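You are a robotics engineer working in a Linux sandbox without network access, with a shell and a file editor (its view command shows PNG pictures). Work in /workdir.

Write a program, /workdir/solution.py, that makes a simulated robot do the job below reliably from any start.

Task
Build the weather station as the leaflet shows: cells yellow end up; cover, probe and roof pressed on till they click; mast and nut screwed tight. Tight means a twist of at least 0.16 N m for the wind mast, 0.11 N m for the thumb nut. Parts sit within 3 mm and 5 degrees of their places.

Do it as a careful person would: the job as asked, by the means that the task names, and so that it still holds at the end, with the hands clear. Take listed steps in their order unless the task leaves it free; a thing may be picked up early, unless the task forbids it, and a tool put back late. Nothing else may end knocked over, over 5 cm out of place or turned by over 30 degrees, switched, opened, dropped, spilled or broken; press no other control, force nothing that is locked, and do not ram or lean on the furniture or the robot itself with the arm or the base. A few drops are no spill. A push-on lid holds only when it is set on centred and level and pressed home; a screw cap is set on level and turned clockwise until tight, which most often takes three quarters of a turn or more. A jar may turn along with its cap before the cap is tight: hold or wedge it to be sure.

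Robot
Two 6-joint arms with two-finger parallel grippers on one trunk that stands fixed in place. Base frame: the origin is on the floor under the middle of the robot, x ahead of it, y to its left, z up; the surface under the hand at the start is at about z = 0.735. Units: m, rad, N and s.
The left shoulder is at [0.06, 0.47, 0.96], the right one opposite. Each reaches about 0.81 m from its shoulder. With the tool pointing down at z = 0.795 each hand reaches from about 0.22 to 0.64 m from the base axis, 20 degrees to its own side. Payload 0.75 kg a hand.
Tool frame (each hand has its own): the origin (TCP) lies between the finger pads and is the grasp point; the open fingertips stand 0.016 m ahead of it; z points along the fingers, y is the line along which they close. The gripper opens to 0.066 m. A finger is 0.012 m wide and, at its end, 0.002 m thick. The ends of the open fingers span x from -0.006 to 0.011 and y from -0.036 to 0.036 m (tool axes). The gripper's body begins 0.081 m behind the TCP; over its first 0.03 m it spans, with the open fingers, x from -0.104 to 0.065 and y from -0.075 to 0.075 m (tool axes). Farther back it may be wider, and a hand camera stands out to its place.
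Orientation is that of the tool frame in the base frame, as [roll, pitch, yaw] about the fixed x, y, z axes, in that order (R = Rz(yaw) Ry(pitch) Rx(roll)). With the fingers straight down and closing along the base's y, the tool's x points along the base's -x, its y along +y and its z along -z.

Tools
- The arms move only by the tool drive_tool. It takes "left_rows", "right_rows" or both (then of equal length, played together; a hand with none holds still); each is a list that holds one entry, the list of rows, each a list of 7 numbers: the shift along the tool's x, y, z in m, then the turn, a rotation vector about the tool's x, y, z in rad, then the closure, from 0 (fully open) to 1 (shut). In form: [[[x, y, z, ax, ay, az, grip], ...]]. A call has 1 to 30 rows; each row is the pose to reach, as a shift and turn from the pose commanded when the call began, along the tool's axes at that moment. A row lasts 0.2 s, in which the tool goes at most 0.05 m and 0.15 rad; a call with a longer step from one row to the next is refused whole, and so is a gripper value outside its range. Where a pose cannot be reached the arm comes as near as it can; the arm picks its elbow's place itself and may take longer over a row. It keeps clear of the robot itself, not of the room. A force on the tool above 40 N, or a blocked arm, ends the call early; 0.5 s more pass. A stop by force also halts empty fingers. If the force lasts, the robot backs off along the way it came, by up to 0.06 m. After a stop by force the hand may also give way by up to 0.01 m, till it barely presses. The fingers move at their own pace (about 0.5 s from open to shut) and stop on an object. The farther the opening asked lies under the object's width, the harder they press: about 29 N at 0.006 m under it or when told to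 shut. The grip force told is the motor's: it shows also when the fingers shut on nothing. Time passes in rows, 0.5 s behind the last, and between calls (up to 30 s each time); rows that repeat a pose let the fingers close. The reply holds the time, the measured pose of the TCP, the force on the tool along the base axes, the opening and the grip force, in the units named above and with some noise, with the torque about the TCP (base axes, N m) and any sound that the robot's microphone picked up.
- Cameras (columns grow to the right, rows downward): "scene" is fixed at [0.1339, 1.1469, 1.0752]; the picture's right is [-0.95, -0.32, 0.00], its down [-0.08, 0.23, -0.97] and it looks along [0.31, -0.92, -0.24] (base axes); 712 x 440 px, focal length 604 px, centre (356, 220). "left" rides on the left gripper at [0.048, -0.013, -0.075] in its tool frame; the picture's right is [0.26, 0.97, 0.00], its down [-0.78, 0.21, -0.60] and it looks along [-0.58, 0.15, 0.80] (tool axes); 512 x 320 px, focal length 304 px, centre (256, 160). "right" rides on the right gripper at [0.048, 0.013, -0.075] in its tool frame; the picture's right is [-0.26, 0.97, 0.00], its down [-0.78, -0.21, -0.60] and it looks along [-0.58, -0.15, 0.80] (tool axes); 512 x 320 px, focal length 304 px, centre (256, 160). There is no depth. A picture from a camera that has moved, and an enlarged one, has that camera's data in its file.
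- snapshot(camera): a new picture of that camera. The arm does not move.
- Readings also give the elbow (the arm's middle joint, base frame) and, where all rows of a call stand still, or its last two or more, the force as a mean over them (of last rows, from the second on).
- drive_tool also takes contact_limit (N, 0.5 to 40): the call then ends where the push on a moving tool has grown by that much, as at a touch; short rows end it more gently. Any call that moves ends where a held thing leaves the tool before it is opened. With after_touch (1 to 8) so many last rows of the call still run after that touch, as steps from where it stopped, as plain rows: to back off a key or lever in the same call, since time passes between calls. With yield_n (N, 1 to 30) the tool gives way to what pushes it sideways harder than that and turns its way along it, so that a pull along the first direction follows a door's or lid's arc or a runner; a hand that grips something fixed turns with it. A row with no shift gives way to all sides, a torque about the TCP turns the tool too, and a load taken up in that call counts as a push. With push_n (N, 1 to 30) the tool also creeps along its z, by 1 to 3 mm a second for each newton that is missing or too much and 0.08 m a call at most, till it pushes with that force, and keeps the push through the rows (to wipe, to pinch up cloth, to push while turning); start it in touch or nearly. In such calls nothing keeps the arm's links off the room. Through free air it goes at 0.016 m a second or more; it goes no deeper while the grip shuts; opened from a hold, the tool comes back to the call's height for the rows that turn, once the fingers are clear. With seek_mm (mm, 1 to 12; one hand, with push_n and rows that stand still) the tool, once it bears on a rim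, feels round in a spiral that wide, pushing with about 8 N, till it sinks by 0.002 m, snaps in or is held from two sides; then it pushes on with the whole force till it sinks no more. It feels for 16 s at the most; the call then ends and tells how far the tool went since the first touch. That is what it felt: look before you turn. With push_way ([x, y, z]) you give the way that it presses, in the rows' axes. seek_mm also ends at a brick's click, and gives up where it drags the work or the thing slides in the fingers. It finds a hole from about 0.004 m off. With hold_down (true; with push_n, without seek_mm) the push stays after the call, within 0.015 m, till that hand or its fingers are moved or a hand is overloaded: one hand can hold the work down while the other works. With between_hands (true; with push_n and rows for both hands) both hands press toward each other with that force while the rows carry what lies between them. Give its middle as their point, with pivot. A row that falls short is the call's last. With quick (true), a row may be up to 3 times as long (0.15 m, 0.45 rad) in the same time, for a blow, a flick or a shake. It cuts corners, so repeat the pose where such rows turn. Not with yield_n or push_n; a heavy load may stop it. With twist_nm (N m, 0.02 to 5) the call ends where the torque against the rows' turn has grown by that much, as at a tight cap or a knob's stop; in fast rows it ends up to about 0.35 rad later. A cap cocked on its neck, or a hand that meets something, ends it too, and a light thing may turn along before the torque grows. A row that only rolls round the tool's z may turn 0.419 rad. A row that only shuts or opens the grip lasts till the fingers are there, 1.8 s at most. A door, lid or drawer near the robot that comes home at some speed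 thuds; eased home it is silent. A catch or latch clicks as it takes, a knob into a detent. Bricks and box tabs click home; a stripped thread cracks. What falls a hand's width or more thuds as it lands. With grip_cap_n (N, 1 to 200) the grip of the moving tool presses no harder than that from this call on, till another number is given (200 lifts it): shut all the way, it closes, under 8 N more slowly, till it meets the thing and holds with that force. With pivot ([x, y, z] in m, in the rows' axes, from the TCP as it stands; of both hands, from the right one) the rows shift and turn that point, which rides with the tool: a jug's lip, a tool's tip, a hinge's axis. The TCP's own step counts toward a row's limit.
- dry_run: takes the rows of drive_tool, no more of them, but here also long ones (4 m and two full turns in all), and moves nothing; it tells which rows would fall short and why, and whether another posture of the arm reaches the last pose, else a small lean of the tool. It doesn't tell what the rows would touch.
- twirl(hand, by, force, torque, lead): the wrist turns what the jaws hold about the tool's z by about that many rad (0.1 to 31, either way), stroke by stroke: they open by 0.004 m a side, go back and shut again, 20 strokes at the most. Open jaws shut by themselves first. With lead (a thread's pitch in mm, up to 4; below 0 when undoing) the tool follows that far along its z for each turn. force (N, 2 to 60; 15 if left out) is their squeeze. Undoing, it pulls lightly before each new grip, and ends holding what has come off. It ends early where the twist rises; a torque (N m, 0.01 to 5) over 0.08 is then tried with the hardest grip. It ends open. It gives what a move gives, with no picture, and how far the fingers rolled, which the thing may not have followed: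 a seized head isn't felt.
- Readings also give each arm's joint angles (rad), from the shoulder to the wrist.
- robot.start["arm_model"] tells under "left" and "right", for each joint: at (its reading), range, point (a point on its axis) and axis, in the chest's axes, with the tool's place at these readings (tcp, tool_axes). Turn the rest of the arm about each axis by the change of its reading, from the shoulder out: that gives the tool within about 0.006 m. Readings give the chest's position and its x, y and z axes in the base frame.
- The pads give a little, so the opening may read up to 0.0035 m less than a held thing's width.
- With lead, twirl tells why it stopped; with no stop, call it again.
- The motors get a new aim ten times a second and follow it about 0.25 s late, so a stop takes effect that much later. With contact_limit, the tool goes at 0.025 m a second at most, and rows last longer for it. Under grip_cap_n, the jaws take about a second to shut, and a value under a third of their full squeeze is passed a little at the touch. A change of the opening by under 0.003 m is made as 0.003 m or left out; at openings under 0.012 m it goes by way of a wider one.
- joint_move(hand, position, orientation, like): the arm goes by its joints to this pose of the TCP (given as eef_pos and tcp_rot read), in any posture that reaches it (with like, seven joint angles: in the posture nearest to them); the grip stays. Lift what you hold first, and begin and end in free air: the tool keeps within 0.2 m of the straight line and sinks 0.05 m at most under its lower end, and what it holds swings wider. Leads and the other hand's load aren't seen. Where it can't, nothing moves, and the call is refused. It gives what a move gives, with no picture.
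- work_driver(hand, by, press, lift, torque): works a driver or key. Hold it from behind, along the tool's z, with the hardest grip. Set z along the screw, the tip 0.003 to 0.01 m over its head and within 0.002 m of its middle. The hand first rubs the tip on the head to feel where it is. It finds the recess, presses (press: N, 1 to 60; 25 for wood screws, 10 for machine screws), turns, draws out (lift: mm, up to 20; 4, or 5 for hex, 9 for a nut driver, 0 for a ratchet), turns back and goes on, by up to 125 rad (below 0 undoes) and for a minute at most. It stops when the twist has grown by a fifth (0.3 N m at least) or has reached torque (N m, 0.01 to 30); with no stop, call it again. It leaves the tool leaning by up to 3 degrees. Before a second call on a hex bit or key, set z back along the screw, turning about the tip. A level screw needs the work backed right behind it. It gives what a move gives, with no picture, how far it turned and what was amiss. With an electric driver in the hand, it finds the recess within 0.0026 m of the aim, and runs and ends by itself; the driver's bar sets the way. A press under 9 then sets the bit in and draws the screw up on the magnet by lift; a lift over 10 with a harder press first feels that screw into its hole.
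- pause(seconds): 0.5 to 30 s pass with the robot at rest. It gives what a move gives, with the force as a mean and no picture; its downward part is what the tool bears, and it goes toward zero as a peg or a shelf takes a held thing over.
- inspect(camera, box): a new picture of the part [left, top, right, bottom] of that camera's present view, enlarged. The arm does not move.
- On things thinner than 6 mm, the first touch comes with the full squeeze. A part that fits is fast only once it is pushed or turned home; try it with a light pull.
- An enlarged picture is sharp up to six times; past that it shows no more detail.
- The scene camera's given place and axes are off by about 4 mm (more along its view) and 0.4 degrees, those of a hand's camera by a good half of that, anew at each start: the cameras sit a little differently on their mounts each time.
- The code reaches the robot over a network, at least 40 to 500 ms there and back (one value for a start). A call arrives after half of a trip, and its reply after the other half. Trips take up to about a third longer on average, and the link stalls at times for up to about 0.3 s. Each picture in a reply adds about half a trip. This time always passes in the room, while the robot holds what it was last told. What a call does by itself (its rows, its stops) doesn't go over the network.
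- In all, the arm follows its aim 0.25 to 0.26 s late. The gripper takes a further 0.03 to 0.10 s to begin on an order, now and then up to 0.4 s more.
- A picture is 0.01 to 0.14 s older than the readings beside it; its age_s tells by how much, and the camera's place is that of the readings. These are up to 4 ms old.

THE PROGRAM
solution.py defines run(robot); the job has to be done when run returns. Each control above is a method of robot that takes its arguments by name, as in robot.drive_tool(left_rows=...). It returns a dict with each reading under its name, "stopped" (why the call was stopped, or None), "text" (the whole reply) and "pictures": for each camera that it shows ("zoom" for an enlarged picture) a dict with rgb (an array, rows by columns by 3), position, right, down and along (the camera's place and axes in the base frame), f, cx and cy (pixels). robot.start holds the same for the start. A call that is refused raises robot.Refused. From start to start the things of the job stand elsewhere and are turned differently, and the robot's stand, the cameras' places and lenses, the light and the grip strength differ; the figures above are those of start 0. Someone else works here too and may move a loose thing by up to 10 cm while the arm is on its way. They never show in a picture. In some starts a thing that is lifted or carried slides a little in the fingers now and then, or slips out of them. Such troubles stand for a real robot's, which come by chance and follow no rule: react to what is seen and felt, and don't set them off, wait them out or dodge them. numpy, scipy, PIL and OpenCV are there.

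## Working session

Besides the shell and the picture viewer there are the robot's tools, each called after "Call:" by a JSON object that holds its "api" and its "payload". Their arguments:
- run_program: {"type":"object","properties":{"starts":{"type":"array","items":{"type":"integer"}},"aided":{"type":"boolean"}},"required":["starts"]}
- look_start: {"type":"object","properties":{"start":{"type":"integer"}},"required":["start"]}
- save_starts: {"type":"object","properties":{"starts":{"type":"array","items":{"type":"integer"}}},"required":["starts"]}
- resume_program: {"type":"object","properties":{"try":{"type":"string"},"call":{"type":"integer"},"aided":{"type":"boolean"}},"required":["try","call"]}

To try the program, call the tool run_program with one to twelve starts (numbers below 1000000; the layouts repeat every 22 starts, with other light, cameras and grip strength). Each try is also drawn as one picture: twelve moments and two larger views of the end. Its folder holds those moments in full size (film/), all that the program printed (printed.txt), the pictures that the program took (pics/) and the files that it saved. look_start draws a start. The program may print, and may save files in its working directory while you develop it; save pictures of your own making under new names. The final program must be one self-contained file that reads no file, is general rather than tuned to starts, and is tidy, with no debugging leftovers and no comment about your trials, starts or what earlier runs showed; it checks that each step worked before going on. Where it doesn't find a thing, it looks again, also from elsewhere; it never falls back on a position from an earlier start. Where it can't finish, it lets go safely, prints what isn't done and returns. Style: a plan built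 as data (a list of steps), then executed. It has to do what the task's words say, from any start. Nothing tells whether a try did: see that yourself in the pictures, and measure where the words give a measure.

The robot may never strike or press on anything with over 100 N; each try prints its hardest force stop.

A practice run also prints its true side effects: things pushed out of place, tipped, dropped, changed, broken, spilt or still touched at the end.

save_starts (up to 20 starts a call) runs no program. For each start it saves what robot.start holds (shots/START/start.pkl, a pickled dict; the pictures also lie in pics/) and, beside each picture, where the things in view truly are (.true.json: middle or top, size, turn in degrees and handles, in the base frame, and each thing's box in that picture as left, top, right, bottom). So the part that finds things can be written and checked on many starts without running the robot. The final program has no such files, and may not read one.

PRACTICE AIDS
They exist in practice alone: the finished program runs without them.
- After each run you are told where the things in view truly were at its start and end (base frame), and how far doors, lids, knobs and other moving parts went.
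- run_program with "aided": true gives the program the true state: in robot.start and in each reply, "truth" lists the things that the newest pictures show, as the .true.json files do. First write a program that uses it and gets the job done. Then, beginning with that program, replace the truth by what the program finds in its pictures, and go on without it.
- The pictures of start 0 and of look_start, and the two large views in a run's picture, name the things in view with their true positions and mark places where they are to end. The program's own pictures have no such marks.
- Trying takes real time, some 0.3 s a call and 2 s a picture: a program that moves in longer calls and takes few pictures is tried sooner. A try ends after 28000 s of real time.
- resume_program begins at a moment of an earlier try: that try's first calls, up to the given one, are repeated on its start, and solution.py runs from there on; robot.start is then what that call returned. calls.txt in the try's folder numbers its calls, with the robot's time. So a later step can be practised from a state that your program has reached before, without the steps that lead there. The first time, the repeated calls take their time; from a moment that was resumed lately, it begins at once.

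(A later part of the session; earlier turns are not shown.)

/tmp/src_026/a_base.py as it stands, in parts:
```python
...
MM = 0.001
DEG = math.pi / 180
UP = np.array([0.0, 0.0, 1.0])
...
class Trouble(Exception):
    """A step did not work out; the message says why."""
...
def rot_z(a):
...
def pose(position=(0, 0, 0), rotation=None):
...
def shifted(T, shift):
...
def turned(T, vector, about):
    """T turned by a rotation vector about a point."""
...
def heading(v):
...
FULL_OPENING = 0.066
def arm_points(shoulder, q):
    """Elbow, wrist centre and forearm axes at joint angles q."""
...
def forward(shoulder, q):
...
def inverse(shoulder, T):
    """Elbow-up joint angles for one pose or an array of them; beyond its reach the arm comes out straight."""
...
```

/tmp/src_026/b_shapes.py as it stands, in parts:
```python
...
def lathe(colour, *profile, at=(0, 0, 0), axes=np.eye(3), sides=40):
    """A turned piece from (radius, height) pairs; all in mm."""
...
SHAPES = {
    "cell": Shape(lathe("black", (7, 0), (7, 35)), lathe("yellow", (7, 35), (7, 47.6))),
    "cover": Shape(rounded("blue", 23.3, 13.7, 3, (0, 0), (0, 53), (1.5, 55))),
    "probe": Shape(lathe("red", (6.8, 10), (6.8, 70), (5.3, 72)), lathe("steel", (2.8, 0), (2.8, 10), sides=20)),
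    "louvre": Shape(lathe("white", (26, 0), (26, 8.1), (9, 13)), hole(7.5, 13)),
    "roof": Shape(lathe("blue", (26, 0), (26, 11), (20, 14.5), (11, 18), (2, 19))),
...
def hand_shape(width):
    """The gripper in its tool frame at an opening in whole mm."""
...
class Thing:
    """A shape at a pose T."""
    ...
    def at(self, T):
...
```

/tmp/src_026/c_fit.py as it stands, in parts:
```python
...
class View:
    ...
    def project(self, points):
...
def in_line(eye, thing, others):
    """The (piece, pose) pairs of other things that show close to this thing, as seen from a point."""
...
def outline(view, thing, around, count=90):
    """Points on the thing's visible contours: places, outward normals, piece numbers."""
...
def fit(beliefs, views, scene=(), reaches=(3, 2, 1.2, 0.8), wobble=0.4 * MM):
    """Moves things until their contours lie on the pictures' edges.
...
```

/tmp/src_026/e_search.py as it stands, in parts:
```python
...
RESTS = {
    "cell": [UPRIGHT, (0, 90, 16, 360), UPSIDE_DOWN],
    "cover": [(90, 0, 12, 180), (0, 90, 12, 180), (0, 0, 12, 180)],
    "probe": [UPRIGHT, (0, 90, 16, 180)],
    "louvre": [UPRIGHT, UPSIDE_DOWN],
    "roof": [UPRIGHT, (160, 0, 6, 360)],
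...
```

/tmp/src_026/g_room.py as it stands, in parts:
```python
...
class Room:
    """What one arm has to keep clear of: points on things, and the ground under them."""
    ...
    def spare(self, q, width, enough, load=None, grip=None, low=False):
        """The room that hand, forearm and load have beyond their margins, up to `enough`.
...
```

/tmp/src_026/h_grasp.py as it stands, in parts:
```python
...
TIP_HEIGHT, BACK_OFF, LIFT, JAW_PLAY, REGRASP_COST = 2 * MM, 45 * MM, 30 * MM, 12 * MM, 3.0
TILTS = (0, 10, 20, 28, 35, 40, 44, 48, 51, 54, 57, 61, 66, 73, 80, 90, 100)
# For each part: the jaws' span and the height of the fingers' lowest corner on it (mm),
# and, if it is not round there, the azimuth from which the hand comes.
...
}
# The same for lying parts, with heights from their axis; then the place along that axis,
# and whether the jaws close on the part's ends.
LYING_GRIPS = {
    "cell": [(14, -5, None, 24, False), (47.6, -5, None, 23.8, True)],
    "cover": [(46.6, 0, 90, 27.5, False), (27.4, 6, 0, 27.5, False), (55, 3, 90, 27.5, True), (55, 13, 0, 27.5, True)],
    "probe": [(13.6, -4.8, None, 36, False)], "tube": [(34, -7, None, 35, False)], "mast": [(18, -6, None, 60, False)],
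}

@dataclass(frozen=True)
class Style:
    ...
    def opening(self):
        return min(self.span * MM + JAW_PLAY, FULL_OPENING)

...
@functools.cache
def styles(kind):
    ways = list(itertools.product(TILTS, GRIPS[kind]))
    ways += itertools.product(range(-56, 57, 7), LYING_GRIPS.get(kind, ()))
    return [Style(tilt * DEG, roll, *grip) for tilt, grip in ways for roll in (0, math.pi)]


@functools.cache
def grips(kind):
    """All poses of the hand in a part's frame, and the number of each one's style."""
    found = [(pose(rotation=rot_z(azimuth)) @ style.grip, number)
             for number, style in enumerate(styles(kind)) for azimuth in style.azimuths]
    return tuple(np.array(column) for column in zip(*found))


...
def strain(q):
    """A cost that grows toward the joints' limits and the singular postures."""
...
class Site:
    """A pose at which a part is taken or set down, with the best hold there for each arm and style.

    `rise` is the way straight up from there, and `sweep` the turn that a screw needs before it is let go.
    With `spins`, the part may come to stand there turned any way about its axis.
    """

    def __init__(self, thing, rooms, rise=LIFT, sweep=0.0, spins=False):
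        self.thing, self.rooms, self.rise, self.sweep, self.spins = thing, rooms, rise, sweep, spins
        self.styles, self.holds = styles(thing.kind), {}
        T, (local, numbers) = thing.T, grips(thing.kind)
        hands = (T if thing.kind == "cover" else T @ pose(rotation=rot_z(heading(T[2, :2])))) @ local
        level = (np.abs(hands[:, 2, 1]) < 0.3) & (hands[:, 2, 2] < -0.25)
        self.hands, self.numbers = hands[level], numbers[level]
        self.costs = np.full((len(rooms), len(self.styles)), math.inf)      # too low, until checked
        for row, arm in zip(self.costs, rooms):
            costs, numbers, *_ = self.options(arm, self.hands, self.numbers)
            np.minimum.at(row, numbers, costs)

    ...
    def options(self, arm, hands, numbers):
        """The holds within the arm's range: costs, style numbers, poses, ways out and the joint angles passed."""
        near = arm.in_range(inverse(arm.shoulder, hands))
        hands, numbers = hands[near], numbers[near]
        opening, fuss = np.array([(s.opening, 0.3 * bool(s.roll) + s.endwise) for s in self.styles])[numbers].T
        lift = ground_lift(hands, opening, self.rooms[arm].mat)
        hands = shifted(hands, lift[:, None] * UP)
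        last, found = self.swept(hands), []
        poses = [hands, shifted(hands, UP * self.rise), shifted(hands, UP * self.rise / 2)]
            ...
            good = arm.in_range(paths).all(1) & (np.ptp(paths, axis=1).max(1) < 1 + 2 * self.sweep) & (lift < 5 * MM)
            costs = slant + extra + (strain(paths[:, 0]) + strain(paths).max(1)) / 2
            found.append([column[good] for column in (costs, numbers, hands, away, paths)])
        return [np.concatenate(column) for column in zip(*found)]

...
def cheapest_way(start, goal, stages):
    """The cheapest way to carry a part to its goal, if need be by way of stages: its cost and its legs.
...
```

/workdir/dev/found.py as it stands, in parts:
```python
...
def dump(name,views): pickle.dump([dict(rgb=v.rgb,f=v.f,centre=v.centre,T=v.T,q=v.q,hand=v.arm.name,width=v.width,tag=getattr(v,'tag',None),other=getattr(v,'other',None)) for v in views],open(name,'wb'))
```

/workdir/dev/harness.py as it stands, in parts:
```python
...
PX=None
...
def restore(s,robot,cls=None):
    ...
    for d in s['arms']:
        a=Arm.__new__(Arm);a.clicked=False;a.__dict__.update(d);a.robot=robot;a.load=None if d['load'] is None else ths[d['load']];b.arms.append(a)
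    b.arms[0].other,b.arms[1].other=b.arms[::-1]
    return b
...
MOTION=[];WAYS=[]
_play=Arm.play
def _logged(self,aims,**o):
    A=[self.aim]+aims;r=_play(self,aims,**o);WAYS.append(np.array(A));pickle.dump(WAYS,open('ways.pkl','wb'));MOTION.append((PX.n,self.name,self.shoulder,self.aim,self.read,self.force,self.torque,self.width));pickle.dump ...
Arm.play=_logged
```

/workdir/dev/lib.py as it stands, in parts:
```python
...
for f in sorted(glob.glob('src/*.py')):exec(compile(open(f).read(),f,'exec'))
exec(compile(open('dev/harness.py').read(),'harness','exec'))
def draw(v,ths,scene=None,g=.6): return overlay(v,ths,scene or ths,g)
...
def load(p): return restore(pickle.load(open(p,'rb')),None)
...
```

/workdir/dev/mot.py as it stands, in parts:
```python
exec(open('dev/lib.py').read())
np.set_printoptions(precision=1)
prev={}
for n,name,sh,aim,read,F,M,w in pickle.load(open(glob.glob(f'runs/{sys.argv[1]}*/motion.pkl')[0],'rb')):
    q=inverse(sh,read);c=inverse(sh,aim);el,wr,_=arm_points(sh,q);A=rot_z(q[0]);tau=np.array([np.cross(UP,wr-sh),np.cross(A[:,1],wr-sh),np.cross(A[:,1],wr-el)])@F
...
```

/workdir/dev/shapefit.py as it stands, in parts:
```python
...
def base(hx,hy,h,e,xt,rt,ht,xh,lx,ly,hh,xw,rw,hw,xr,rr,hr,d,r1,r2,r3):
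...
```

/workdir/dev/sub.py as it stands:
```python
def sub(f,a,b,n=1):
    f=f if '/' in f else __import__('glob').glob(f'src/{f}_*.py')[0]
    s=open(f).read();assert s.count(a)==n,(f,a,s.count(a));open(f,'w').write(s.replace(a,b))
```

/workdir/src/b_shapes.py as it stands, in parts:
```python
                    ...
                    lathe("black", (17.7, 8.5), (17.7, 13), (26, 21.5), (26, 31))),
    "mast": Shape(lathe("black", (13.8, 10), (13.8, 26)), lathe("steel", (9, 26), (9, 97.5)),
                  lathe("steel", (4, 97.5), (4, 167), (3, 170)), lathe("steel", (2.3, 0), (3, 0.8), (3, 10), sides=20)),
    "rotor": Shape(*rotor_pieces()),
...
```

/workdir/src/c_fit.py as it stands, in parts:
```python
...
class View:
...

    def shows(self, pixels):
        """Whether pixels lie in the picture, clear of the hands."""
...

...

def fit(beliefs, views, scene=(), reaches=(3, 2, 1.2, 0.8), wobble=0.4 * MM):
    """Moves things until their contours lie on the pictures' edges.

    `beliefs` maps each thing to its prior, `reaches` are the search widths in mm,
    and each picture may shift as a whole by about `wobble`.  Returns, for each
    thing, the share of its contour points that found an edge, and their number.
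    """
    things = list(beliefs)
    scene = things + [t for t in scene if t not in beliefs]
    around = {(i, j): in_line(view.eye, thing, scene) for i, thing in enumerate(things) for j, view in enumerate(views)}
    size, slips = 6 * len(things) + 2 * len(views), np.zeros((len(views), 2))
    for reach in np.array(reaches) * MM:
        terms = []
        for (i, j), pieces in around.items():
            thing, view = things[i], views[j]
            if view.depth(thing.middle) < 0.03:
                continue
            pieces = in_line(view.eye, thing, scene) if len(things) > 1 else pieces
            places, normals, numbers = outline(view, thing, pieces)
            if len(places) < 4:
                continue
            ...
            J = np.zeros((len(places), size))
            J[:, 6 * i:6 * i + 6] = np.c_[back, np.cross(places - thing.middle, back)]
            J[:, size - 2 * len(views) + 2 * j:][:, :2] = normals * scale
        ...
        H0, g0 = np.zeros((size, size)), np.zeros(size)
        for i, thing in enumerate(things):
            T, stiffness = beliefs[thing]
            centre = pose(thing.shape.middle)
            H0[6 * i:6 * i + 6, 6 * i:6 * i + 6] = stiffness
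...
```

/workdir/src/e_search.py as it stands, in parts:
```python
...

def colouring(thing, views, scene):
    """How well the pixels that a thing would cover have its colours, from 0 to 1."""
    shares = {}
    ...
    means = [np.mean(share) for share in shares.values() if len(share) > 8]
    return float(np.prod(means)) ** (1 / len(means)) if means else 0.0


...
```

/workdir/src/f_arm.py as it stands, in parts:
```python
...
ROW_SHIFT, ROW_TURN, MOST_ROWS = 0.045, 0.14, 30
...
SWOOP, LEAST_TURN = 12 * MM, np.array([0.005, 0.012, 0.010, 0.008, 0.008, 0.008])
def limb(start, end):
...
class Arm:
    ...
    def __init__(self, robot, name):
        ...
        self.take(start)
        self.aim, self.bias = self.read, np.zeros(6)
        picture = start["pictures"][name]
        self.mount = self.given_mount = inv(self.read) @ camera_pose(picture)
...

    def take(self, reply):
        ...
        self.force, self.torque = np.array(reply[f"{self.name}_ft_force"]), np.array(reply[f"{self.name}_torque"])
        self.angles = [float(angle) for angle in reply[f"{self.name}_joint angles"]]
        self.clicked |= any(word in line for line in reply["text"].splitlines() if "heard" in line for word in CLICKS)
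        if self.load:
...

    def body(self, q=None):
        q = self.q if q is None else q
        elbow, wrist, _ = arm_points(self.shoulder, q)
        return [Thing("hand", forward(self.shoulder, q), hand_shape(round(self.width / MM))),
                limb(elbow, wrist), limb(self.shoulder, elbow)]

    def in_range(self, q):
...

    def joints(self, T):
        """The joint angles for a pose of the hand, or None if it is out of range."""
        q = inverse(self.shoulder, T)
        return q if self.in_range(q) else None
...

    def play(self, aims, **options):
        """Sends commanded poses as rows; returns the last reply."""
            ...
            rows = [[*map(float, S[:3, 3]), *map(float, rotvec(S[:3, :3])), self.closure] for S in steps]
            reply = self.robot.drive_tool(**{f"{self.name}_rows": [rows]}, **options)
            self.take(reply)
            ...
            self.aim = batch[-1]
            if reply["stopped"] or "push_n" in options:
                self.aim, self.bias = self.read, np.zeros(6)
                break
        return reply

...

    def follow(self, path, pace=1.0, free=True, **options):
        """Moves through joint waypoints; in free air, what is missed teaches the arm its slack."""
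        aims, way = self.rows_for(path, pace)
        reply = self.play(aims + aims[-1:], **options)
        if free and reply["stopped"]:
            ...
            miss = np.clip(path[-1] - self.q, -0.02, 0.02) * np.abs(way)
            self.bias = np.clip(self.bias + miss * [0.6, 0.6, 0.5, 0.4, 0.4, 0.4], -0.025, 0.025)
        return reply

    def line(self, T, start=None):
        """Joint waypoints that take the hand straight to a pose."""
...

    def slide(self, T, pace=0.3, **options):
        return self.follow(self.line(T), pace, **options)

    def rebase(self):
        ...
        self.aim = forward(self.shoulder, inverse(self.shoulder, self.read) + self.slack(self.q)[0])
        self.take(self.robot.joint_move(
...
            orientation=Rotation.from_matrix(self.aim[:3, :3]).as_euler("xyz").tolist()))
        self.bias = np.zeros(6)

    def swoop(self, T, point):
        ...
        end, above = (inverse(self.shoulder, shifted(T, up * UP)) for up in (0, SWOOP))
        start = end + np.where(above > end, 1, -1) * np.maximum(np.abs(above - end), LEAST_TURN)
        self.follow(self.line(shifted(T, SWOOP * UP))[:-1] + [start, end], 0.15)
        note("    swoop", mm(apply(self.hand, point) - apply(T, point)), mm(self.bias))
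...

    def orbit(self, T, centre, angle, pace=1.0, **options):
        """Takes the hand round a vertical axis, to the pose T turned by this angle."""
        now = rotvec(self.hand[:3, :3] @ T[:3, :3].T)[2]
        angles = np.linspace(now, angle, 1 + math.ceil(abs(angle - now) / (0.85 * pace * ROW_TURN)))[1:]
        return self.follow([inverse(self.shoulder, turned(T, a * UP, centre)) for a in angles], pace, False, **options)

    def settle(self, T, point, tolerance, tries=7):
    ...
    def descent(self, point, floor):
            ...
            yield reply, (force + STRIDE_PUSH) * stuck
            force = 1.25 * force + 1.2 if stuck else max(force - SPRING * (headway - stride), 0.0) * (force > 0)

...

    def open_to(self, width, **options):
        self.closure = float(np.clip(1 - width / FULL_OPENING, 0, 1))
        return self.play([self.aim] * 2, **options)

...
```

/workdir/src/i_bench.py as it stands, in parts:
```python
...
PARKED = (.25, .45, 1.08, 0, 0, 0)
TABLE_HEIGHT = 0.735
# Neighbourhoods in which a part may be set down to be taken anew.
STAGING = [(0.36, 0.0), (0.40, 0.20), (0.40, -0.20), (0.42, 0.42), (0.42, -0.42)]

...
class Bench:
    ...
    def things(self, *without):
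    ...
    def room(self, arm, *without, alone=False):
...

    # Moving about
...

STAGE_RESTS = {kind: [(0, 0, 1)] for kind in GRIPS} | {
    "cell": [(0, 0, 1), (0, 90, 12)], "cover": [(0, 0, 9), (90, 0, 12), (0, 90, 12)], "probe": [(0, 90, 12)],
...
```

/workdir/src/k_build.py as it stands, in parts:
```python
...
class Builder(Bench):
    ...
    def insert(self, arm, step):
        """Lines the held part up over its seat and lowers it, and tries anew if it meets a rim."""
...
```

```bash
cd /workdir; export OMP_NUM_THREADS=1 OPENBLAS_NUM_THREADS=1; cp -r src /tmp/src_028; python3 - <<'E'
exec(open('dev/sub.py').read())
# shapes
sub('b','lathe("steel", (9, 26), (9, 97.5)),\n                  lathe("steel", (4, 97.5), (4, 167), (3, 170)), lathe("steel", (2.3, 0), (3, 0.8), (3, 10), sides=20)),',
 'lathe("steel", (9, 26), (9, 98.3)),\n                  lathe("steel", (3.9, 98.3), (3.9, 168), (2.7, 170)),\n                  lathe("steel", (2.3, 0), (3, 0.8), (3, 10), sides=20)),')
# fit with riders
sub('c','def fit(beliefs, views, scene=(), reaches=(3, 2, 1.2, 0.8), wobble=0.4 * MM):','def fit(beliefs, views, scene=(), reaches=(3, 2, 1.2, 0.8), wobble=0.4 * MM, riders=()):')
sub('c','''    and each picture may shift as a whole by about `wobble`.  Returns, for each
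    thing, the share of its contour points that found an edge, and their number.
''','''    and each picture may shift as a whole by about `wobble`.  The `riders` move with
    the first thing and lend it their contours.  Returns, for each thing, the share
    of its contour points that found an edge, and their number.
''')
sub('c','''    around = {(i, j): in_line(view.eye, thing, scene) for i, thing in enumerate(things) for j, view in enumerate(views)}
''','''    members = list(enumerate(things)) + [(0, rider) for rider in riders]
''')
sub('c','''        for (i, j), pieces in around.items():
            thing, view = things[i], views[j]
            if view.depth(thing.middle) < 0.03:
                continue
            pieces = in_line(view.eye, thing, scene) if len(things) > 1 else pieces
            places, normals, numbers = outline(view, thing, pieces)
''','''        for (i, thing), (j, view) in itertools.product(members, enumerate(views)):
            if not view.may_show(thing):
                continue
            places, normals, numbers = outline(view, thing, in_line(view.eye, thing, scene))
''')
sub('c','np.cross(places - thing.middle, back)]','np.cross(places - things[i].middle, back)]')
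sub('c','''        for i, thing in enumerate(things):
            thing.T = shifted(turned(thing.T, step[6 * i + 3:6 * i + 6], thing.middle), step[6 * i:6 * i + 3])
''','''        for i, thing in members[::-1]:
            thing.T = shifted(turned(thing.T, step[6 * i + 3:6 * i + 6], things[i].middle), step[6 * i:6 * i + 3])
''')
sub('c','''    def shows(self, pixels):''','''    def may_show(self, thing):
        depth = self.depth(thing.middle)
        return depth > 0.03 and (np.abs(self.project(thing.middle) - self.size / 2)
                                 < self.size / 2 + 1.3 * thing.shape.radius * self.f / depth).all()

    def shows(self, pixels):''')
sub('e','def colouring(thing, views, scene):\n    """How well the pixels that a thing would cover have its colours, from 0 to 1."""',
 'def colouring(thing, views, scene, unseen=0.0):\n    """How well the pixels that a thing would cover have its colours, from 0 to 1."""')
sub('e','if means else 0.0','if means else unseen')
# arm
sub('f','''        self.angles = [float(angle) for angle in reply[f"{self.name}_joint angles"]]
''','')
sub('f','''        self.take(self.robot.joint_move(
            hand=self.name, position=self.aim[:3, 3].tolist(), like=self.angles,
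            orientation=Rotation.from_matrix(self.aim[:3, :3]).as_euler("xyz").tolist()))
        self.bias = np.zeros(6)
''','''        mirror = np.where([1, 0, 0, 1, 0, 1], -self.side, 1)
        self.take(self.robot.joint_move(
            hand=self.name, position=self.aim[:3, 3].tolist(), like=np.insert(self.q * mirror, 2, 0).tolist(),
            orientation=Rotation.from_matrix(self.aim[:3, :3]).as_euler("xyz").tolist()))
        self.bias, self.adrift = np.zeros(6), False
''')
sub('f','''            if reply["stopped"] or "push_n" in options:
                self.aim, self.bias = self.read, np.zeros(6)
                break
''','''            self.adrift |= "out of reach" in reply["text"]
            if reply["stopped"]:
                self.aim, self.adrift = self.read, True
                break
''')
sub('f','''        self.aim, self.bias = self.read, np.zeros(6)
        picture''','''        self.aim, self.bias, self.adrift = self.read, np.zeros(6), True
        picture''')
sub('f','''        start = end + np.where(above > end, 1, -1) * np.maximum(np.abs(above - end), LEAST_TURN)
''','''        way = np.where(end - above > [0, -0.004, 0, 0, 0, 0], 1, -1)      # a shoulder that hardly turns comes from above
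        start = end - way * np.maximum(np.abs(above - end), LEAST_TURN)
''')
sub('f','force = 1.25 * force + 1.2 if stuck','force = min(1.25 * force + 1.2, force + 3) if stuck')
sub('f','''    def body(self, q=None):
        q = self.q if q is None else q
        elbow, wrist, _ = arm_points(self.shoulder, q)
        return [Thing("hand", forward(self.shoulder, q), hand_shape(round(self.width / MM))),
                limb(elbow, wrist), limb(self.shoulder, elbow)]
''','''    def body(self):
        elbow, wrist, _ = arm_points(self.shoulder, self.q)
        return [Thing("hand", self.hand, hand_shape(round(self.width / MM))), limb(elbow, wrist), limb(self.shoulder, elbow)]
''')
sub('f','def play(self, aims, **options):','def play(self, aims):')
sub('f','[rows]}, **options)','[rows]})')
sub('f','free=True, **options):','free=True):')
sub('f','aims[-1:], **options)','aims[-1:])')
sub('f','''    def slide(self, T, pace=0.3, **options):
        return self.follow(self.line(T), pace, **options)''','''    def slide(self, T, free=True):
        self.follow(self.line(T), 0.3, free)''')
sub('f','''        reply = self.play(aims + aims[-1:])
        if free and reply["stopped"]:
            raise Trouble(f"the {self.name} arm was stopped: {reply['stopped']}")
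''','''        stopped = self.play(aims + aims[-1:])["stopped"]
        if stopped:
            raise Trouble(f"the {self.name} arm was stopped: {stopped}")
''')
sub('f',''', -0.025, 0.025)
        return reply
''',''', -0.025, 0.025)
''')
sub('f','''    def orbit(self, T, centre, angle, pace=1.0, **options):
        """Takes the hand round a vertical axis, to the pose T turned by this angle."""''','''    def orbit(self, T, centre, angle):
        """Takes the hand round a vertical axis, to the pose T turned by this angle; returns the twist that it then feels."""''')
sub('f','(0.85 * pace * ROW_TURN)','(0.85 * ROW_TURN)')
sub('f','''        return self.follow([inverse(self.shoulder, turned(T, a * UP, centre)) for a in angles], pace, False, **options)
''','''        self.follow([inverse(self.shoulder, turned(T, a * UP, centre)) for a in angles], free=False)
        return self.torque[2]
''')
sub('f','''    def open_to(self, width, **options):''','''    def open_to(self, width):''')
sub('f','return self.play([self.aim] * 2, **options)','self.play([self.aim] * 2)')
sub('f','''    def joints(self, T):
        """The joint angles for a pose of the hand, or None if it is out of range."""
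''','''    def joints(self, T):
        """The joint angles for a pose of the hand, or None if it is out of range."""
''')
sub('dev/harness.py',"def _logged(self,aims,**o):\n    A=[self.aim]+aims;r=_play(self,aims,**o);WAYS.append(np.array(A));pickle.dump(WAYS,open('ways.pkl','wb'));MOTION.append((PX.n,self.name,self.shoulder,self.aim,self.read,self.force,self.torque,self.width));pickle.dump(MOTION,open('motion.pkl','wb'));return r",
"def _logged(self,aims):\n    r=_play(self,aims)\n    with open('motion.pkl','ab') as f:pickle.dump((PX.n,self.name,self.shoulder,self.aim,self.read,self.force,self.torque,self.width),f)\n    return r")
sub('dev/harness.py',"a.clicked=False;","a.clicked=a.adrift=False;")
sub('dev/mot.py',"pickle.load(open(glob.glob(f'runs/{sys.argv[1]}*/motion.pkl')[0],'rb'))","stream(glob.glob(f'runs/{sys.argv[1]}*/motion.pkl')[0])")
open('dev/lib.py','a').write('''def stream(p):
    with open(p,'rb') as f:
        while f.peek(1):yield pickle.load(f)
''')
# grasps
s=open('src/h_grasp.py').read()
i=s.index('# For each part: the jaws');j=s.index('@dataclass(frozen=True)')
s=s[:i]+'''# Where a part may be held: the jaws' span and the height of the fingers' lowest corner on it (mm),
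# and, if it is not round there, the azimuth from which the hand comes.  With no span, shut fingers press on it.
GRIPS = {
    "cell": [(14, 36, None)], "cover": [(27.4, 36, 0), (46.6, 36, 90)], "probe": [(13.6, 34, None)],
    "louvre": [(52, 2, None)], "roof": [(52, 2, None)], "tube": [(34, 42, None)], "funnel": [(52, 21, None)],
    "mast": [(18, 70, None)], "rotor": [(21.6, 20, None)], "ring": [(22, 2, None)], "vane": [(22, 14, None)],
    "nut": [(26, 2.5, None)], "mast collar": [(27.6, 13, None)],
} | {f"{kind} top": [(0, SHAPES[kind].height / MM + 4, None)] for kind in ("cell", "cover", "probe", "roof")}
'''+s[s.index('# The same for lying parts'):]
open('src/h_grasp.py','w').write(s)
sub('h','return min(self.span * MM + JAW_PLAY, FULL_OPENING)','return min(self.span * MM + JAW_PLAY, FULL_OPENING) if self.span else 0.0')
sub('h','''def styles(kind):
    ways = list(itertools.product(TILTS, GRIPS[kind]))
    ways += itertools.product(range(-56, 57, 7), LYING_GRIPS.get(kind, ()))''','''def styles(spot):
    ways = list(itertools.product(TILTS, GRIPS[spot]))
    ways += itertools.product(range(-56, 57, 7), LYING_GRIPS.get(spot, ()))''')
sub('h','def grips(kind):','def grips(spot):')
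sub('h','enumerate(styles(kind))','enumerate(styles(spot))')
sub('h','''    With `spins`, the part may come to stand there turned any way about its axis.
''','''    With `spins`, the part may come to stand there turned any way about its axis.  `spot` names other GRIPS
    than the part's usual ones.
''')
sub('h','sweep=0.0, spins=False):','sweep=0.0, spins=False, spot=None):')
sub('h','styles(thing.kind), {}','styles(spot or thing.kind), {}')
sub('h','thing.T, grips(thing.kind)','thing.T, grips(spot or thing.kind)')
sub('h','''            costs = slant + extra + (strain(paths[:, 0]) + strain(paths).max(1)) / 2
''','''            idle = np.clip(1 - (paths[:, 2, 1] - paths[:, 1, 1]) / (0.25 * self.rise), 0, 3)    # a shoulder at rest sticks
            costs = slant + extra + idle + (strain(paths[:, 0]) + strain(paths).max(1)) / 2
''')
s=open('src/h_grasp.py').read()
s+='''

def best_hold(site):
    _, legs = cheapest_way(site, site, [])
    if not legs:
        raise Trouble(f"no hand can get at the {site.thing.kind}")
    return legs[0][0]


def widest_sweep(site):
    """The hold from which a hand can go farthest round a standing part, and the two ends of that way."""
    step, axis, ways = 3 * DEG, site.thing.T[:3, 3], []

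    def longest(free):
        labels, count = ndimage.label(free)
        return max((np.flatnonzero(labels == k + 1) for k in range(count)), key=len, default=np.zeros(0, int))

    def worth(style, run):
        return min(len(run) * step, WIDEST_SWEEP) - 0.5 * style.tilt - 0.2 * bool(style.roll)

    for arm, style in itertools.product(site.rooms, site.styles):
        azimuths = heading(axis - arm.shoulder) + np.arange(-30, 31) * step
        hands = np.array([pose(axis, rot_z(azimuth)) for azimuth in azimuths]) @ style.grip
        qs = inverse(arm.shoulder, hands)
        free = arm.in_range(qs) & (strain(qs) < 2.2) & (np.abs(np.gradient(qs, axis=0)).max(1) < 3 * step)
        if style.along is None and style.tilt < 70 * DEG:
            ways.append((worth(style, longest(free)), arm, style, hands, qs, free))
    best = -math.inf, None
    for bound, arm, style, hands, qs, free in sorted(ways, key=lambda way: -way[0]):
        if bound > best[0]:
            run = longest([ok and site.rooms[arm].spare(q, style.opening, 2 * MM) >= 2 * MM for ok, q in zip(free, qs)])
            if len(run) > 3 and worth(style, run) > best[0]:
                for k in run[len(run) // 2], run[-2], run[1]:
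                    hold = site.best(arm, style, hands[k:k + 1])
                    if hold.arm:
                        best = worth(style, run), (hold, *np.clip((run[[-1, 0]] - k) * step, -WIDEST_SWEEP, WIDEST_SWEEP))
                        break
    if best[1] is None:
        raise Trouble(f"no hand can turn the {site.thing.kind}")
    return best[1]
'''
open('src/h_grasp.py','w').write(s)
sub('h','TILTS = (','WIDEST_SWEEP = 125 * DEG\nTILTS = (')
sub('i','STAGE_RESTS = {kind: [(0, 0, 1)] for kind in GRIPS}','STAGE_RESTS = {kind: [(0, 0, 1)] for kind in RESTS}')
sub('i','''        return Room(arm, self.mat, self.things(arm.load, *without), None if alone else arm.other)
''','''        things = self.things(arm.load, *without)
        things += [thing.at(thing.T @ pose(rotation=rot_z(turn * DEG))) for thing in things
                   if thing in self.built for turn in SPINS.get(thing.kind, ())]
        return Room(arm, self.mat, things, None if alone else arm.other)
''')
sub('i','TABLE_HEIGHT = 0.735\n','TABLE_HEIGHT = 0.735\nSPINS = {"rotor": (40, 80), "vane": range(24, 360, 24)}       # turns that these may take once they are on the mast\n')
E
cat > /tmp/e.py <<'E'
exec(open('dev/lib.py').read())
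for x,y in[(.54,.05),(.59,.05),(.59,0),(.59,.1),(.54,-.05),(.59,-.05),(.54,.15),(.59,.15)]:
    b=load('runs/028_start3/ck1011.pkl');d=np.r_[x-b.base.T[0,3],y-b.base.T[1,3],0]
    for t in b.things()+[b.mat]:t.T=shifted(t.T,d)
    top=b.built[-3:];nut=b.loose[0];mast=b.built[-4];out=[]
    for spot in('nut','mast','mast collar','roof top','probe top','cover top'):
        if spot=='mast':b.built=b.built[:-3]
        if spot=='roof top':b.built=b.built[:-3]
        if spot=='probe top':b.built=b.built[:-5]
        if spot=='cover top':b.built=b.built[:-1]
        th=nut.at(mast.T@pose((0,0,.162))) if spot=='nut' else b.built[-1];t0=time.time()
        site=Site(th,{a:b.room(a,th,alone=True) for a in b.arms},rise=12*MM,spot=spot)
        try:
            if 'top' in spot:h=best_hold(site);e=''
            else:h,hi,lo=widest_sweep(site);e=f'{hi/DEG:.0f}..{lo/DEG:.0f}'
            out.append(f"{spot} {h.arm.name[0]}{h.style.tilt/DEG:.0f}{'r'*bool(h.style.roll)} c{h.cost:.1f} {e} {time.time()-t0:.1f}s")
        except Trouble:out.append(spot+' FAIL')
    print(x,y,' | '.join(out),flush=True)
E
python3 /tmp/e.py
```

```text
0.54 0.05 nut l48 c1.5 54..-54 0.5s | mast l40 c0.9 54..-54 0.1s | mast collar l66 c3.2 9..-9 0.8s | roof top l20 c0.1  0.0s | probe top l20 c0.1  0.0s | cover top l20 c0.6  0.6s
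0.59 0.05 nut l48 c1.3 39..-39 0.1s | mast l44 c1.1 39..-39 0.1s | mast collar l66 c3.7 3..-6 0.3s | roof top l28 c0.3  0.0s | probe top l28 c0.3  0.0s | cover top l28 c0.9  0.8s
0.59 0 nut r48 c1.3 42..-42 0.1s | mast r40 c1.7 36..-39 0.2s | mast collar r66 c3.3 9..-12 0.3s | roof top l28 c0.4  0.0s | probe top l28 c0.4  0.0s | cover top l35 c1.2  0.8s
0.59 0.1 nut l48 c1.4 51..-51 0.1s | mast l40 c0.9 51..-51 0.1s | mast collar l66 c3.2 12..-12 0.4s | roof top l20 c0.2  0.0s | probe top l20 c0.2  0.0s | cover top l20 c0.7  0.7s
0.54 -0.05 nut r28 c0.7 60..-60 0.1s | mast r20 c0.2 66..-66 0.1s | mast collar r66 c2.9 15..-15 0.6s | roof top l28 c0.3  0.0s | probe top l28 c0.3  0.0s | cover top r28 c0.9  1.1s
0.59 -0.05 nut r48 c1.5 54..-54 0.1s | mast r35 c1.0 54..-54 0.2s | mast collar r66 c3.0 15..-15 0.5s | roof top l40 c0.6  0.0s | probe top l35 c0.6  0.0s | cover top r40 c1.3  0.7s
0.54 0.15 nut l20 c1.1 69..-69 0.1s | mast l20 c0.2 84..-84 0.2s | mast collar l66 c2.9 12..-15 1.1s | roof top l10 c0.0  0.0s | probe top l10 c0.0  0.0s | cover top l10 c0.4  0.8s
0.59 0.15 nut l44 c1.2 60..-60 0.1s | mast l28 c0.3 60..-60 0.1s | mast collar l66 c3.0 12..-15 0.6s | roof top l20 c0.1  0.0s | probe top l20 c0.1  0.0s | cover top l20 c0.6  0.7s
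```

```bash
cd /workdir && wc -l src/*.py dev/*.py && ls runs
```

```text
   177 src/a_base.py
   174 src/b_shapes.py
   234 src/c_fit.py
   133 src/d_calib.py
   275 src/e_search.py
   228 src/f_arm.py
    97 src/g_room.py
   241 src/h_grasp.py
   172 src/i_bench.py
    35 src/j_plan.py
   193 src/k_build.py
     7 dev/build.py
    23 dev/cal.py
    22 dev/col.py
    15 dev/crop.py
    18 dev/dbg.py
    13 dev/dbg2.py
    14 dev/det.py
     9 dev/e1.py
    16 dev/e2.py
    10 dev/e3.py
     7 dev/e4.py
    15 dev/e5.py
    35 dev/fing.py
    42 dev/fit1.py
    59 dev/found.py
    17 dev/fr.py
     9 dev/fr2.py
    18 dev/grip.py
    70 dev/harness.py
    14 dev/kin.py
    23 dev/lib.py
    28 dev/lib0.py
     9 dev/mot.py
    23 dev/ortho.py
    17 dev/own.py
    16 dev/plan.py
    79 dev/sfm.py
   108 dev/shapefit.py
    10 dev/sheet.py
    13 dev/show.py
     3 dev/sub.py
     9 dev/t_a.py
    25 dev/t_exp.py
     2 dev/t_stock.py
    16 dev/why.py
     8 dev/x_common.py
  2781 total
002_start0
003_start0
004_start0
004_start1
005_start0
006_start0
007_start1
008_start0
008_start11
008_start14
008_start16
008_start18
008_start2
008_start7
009_start1
009_start7
010_start1
011_start1
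012_start1
013_start1
013_start3
014_start3
015_start3
016_start3
017_start3
018_start3
019_start3
020_start3
021_start3
022_start3
023_start3
024_start3
025_start3
026_start3
027_start3
028_start3
```

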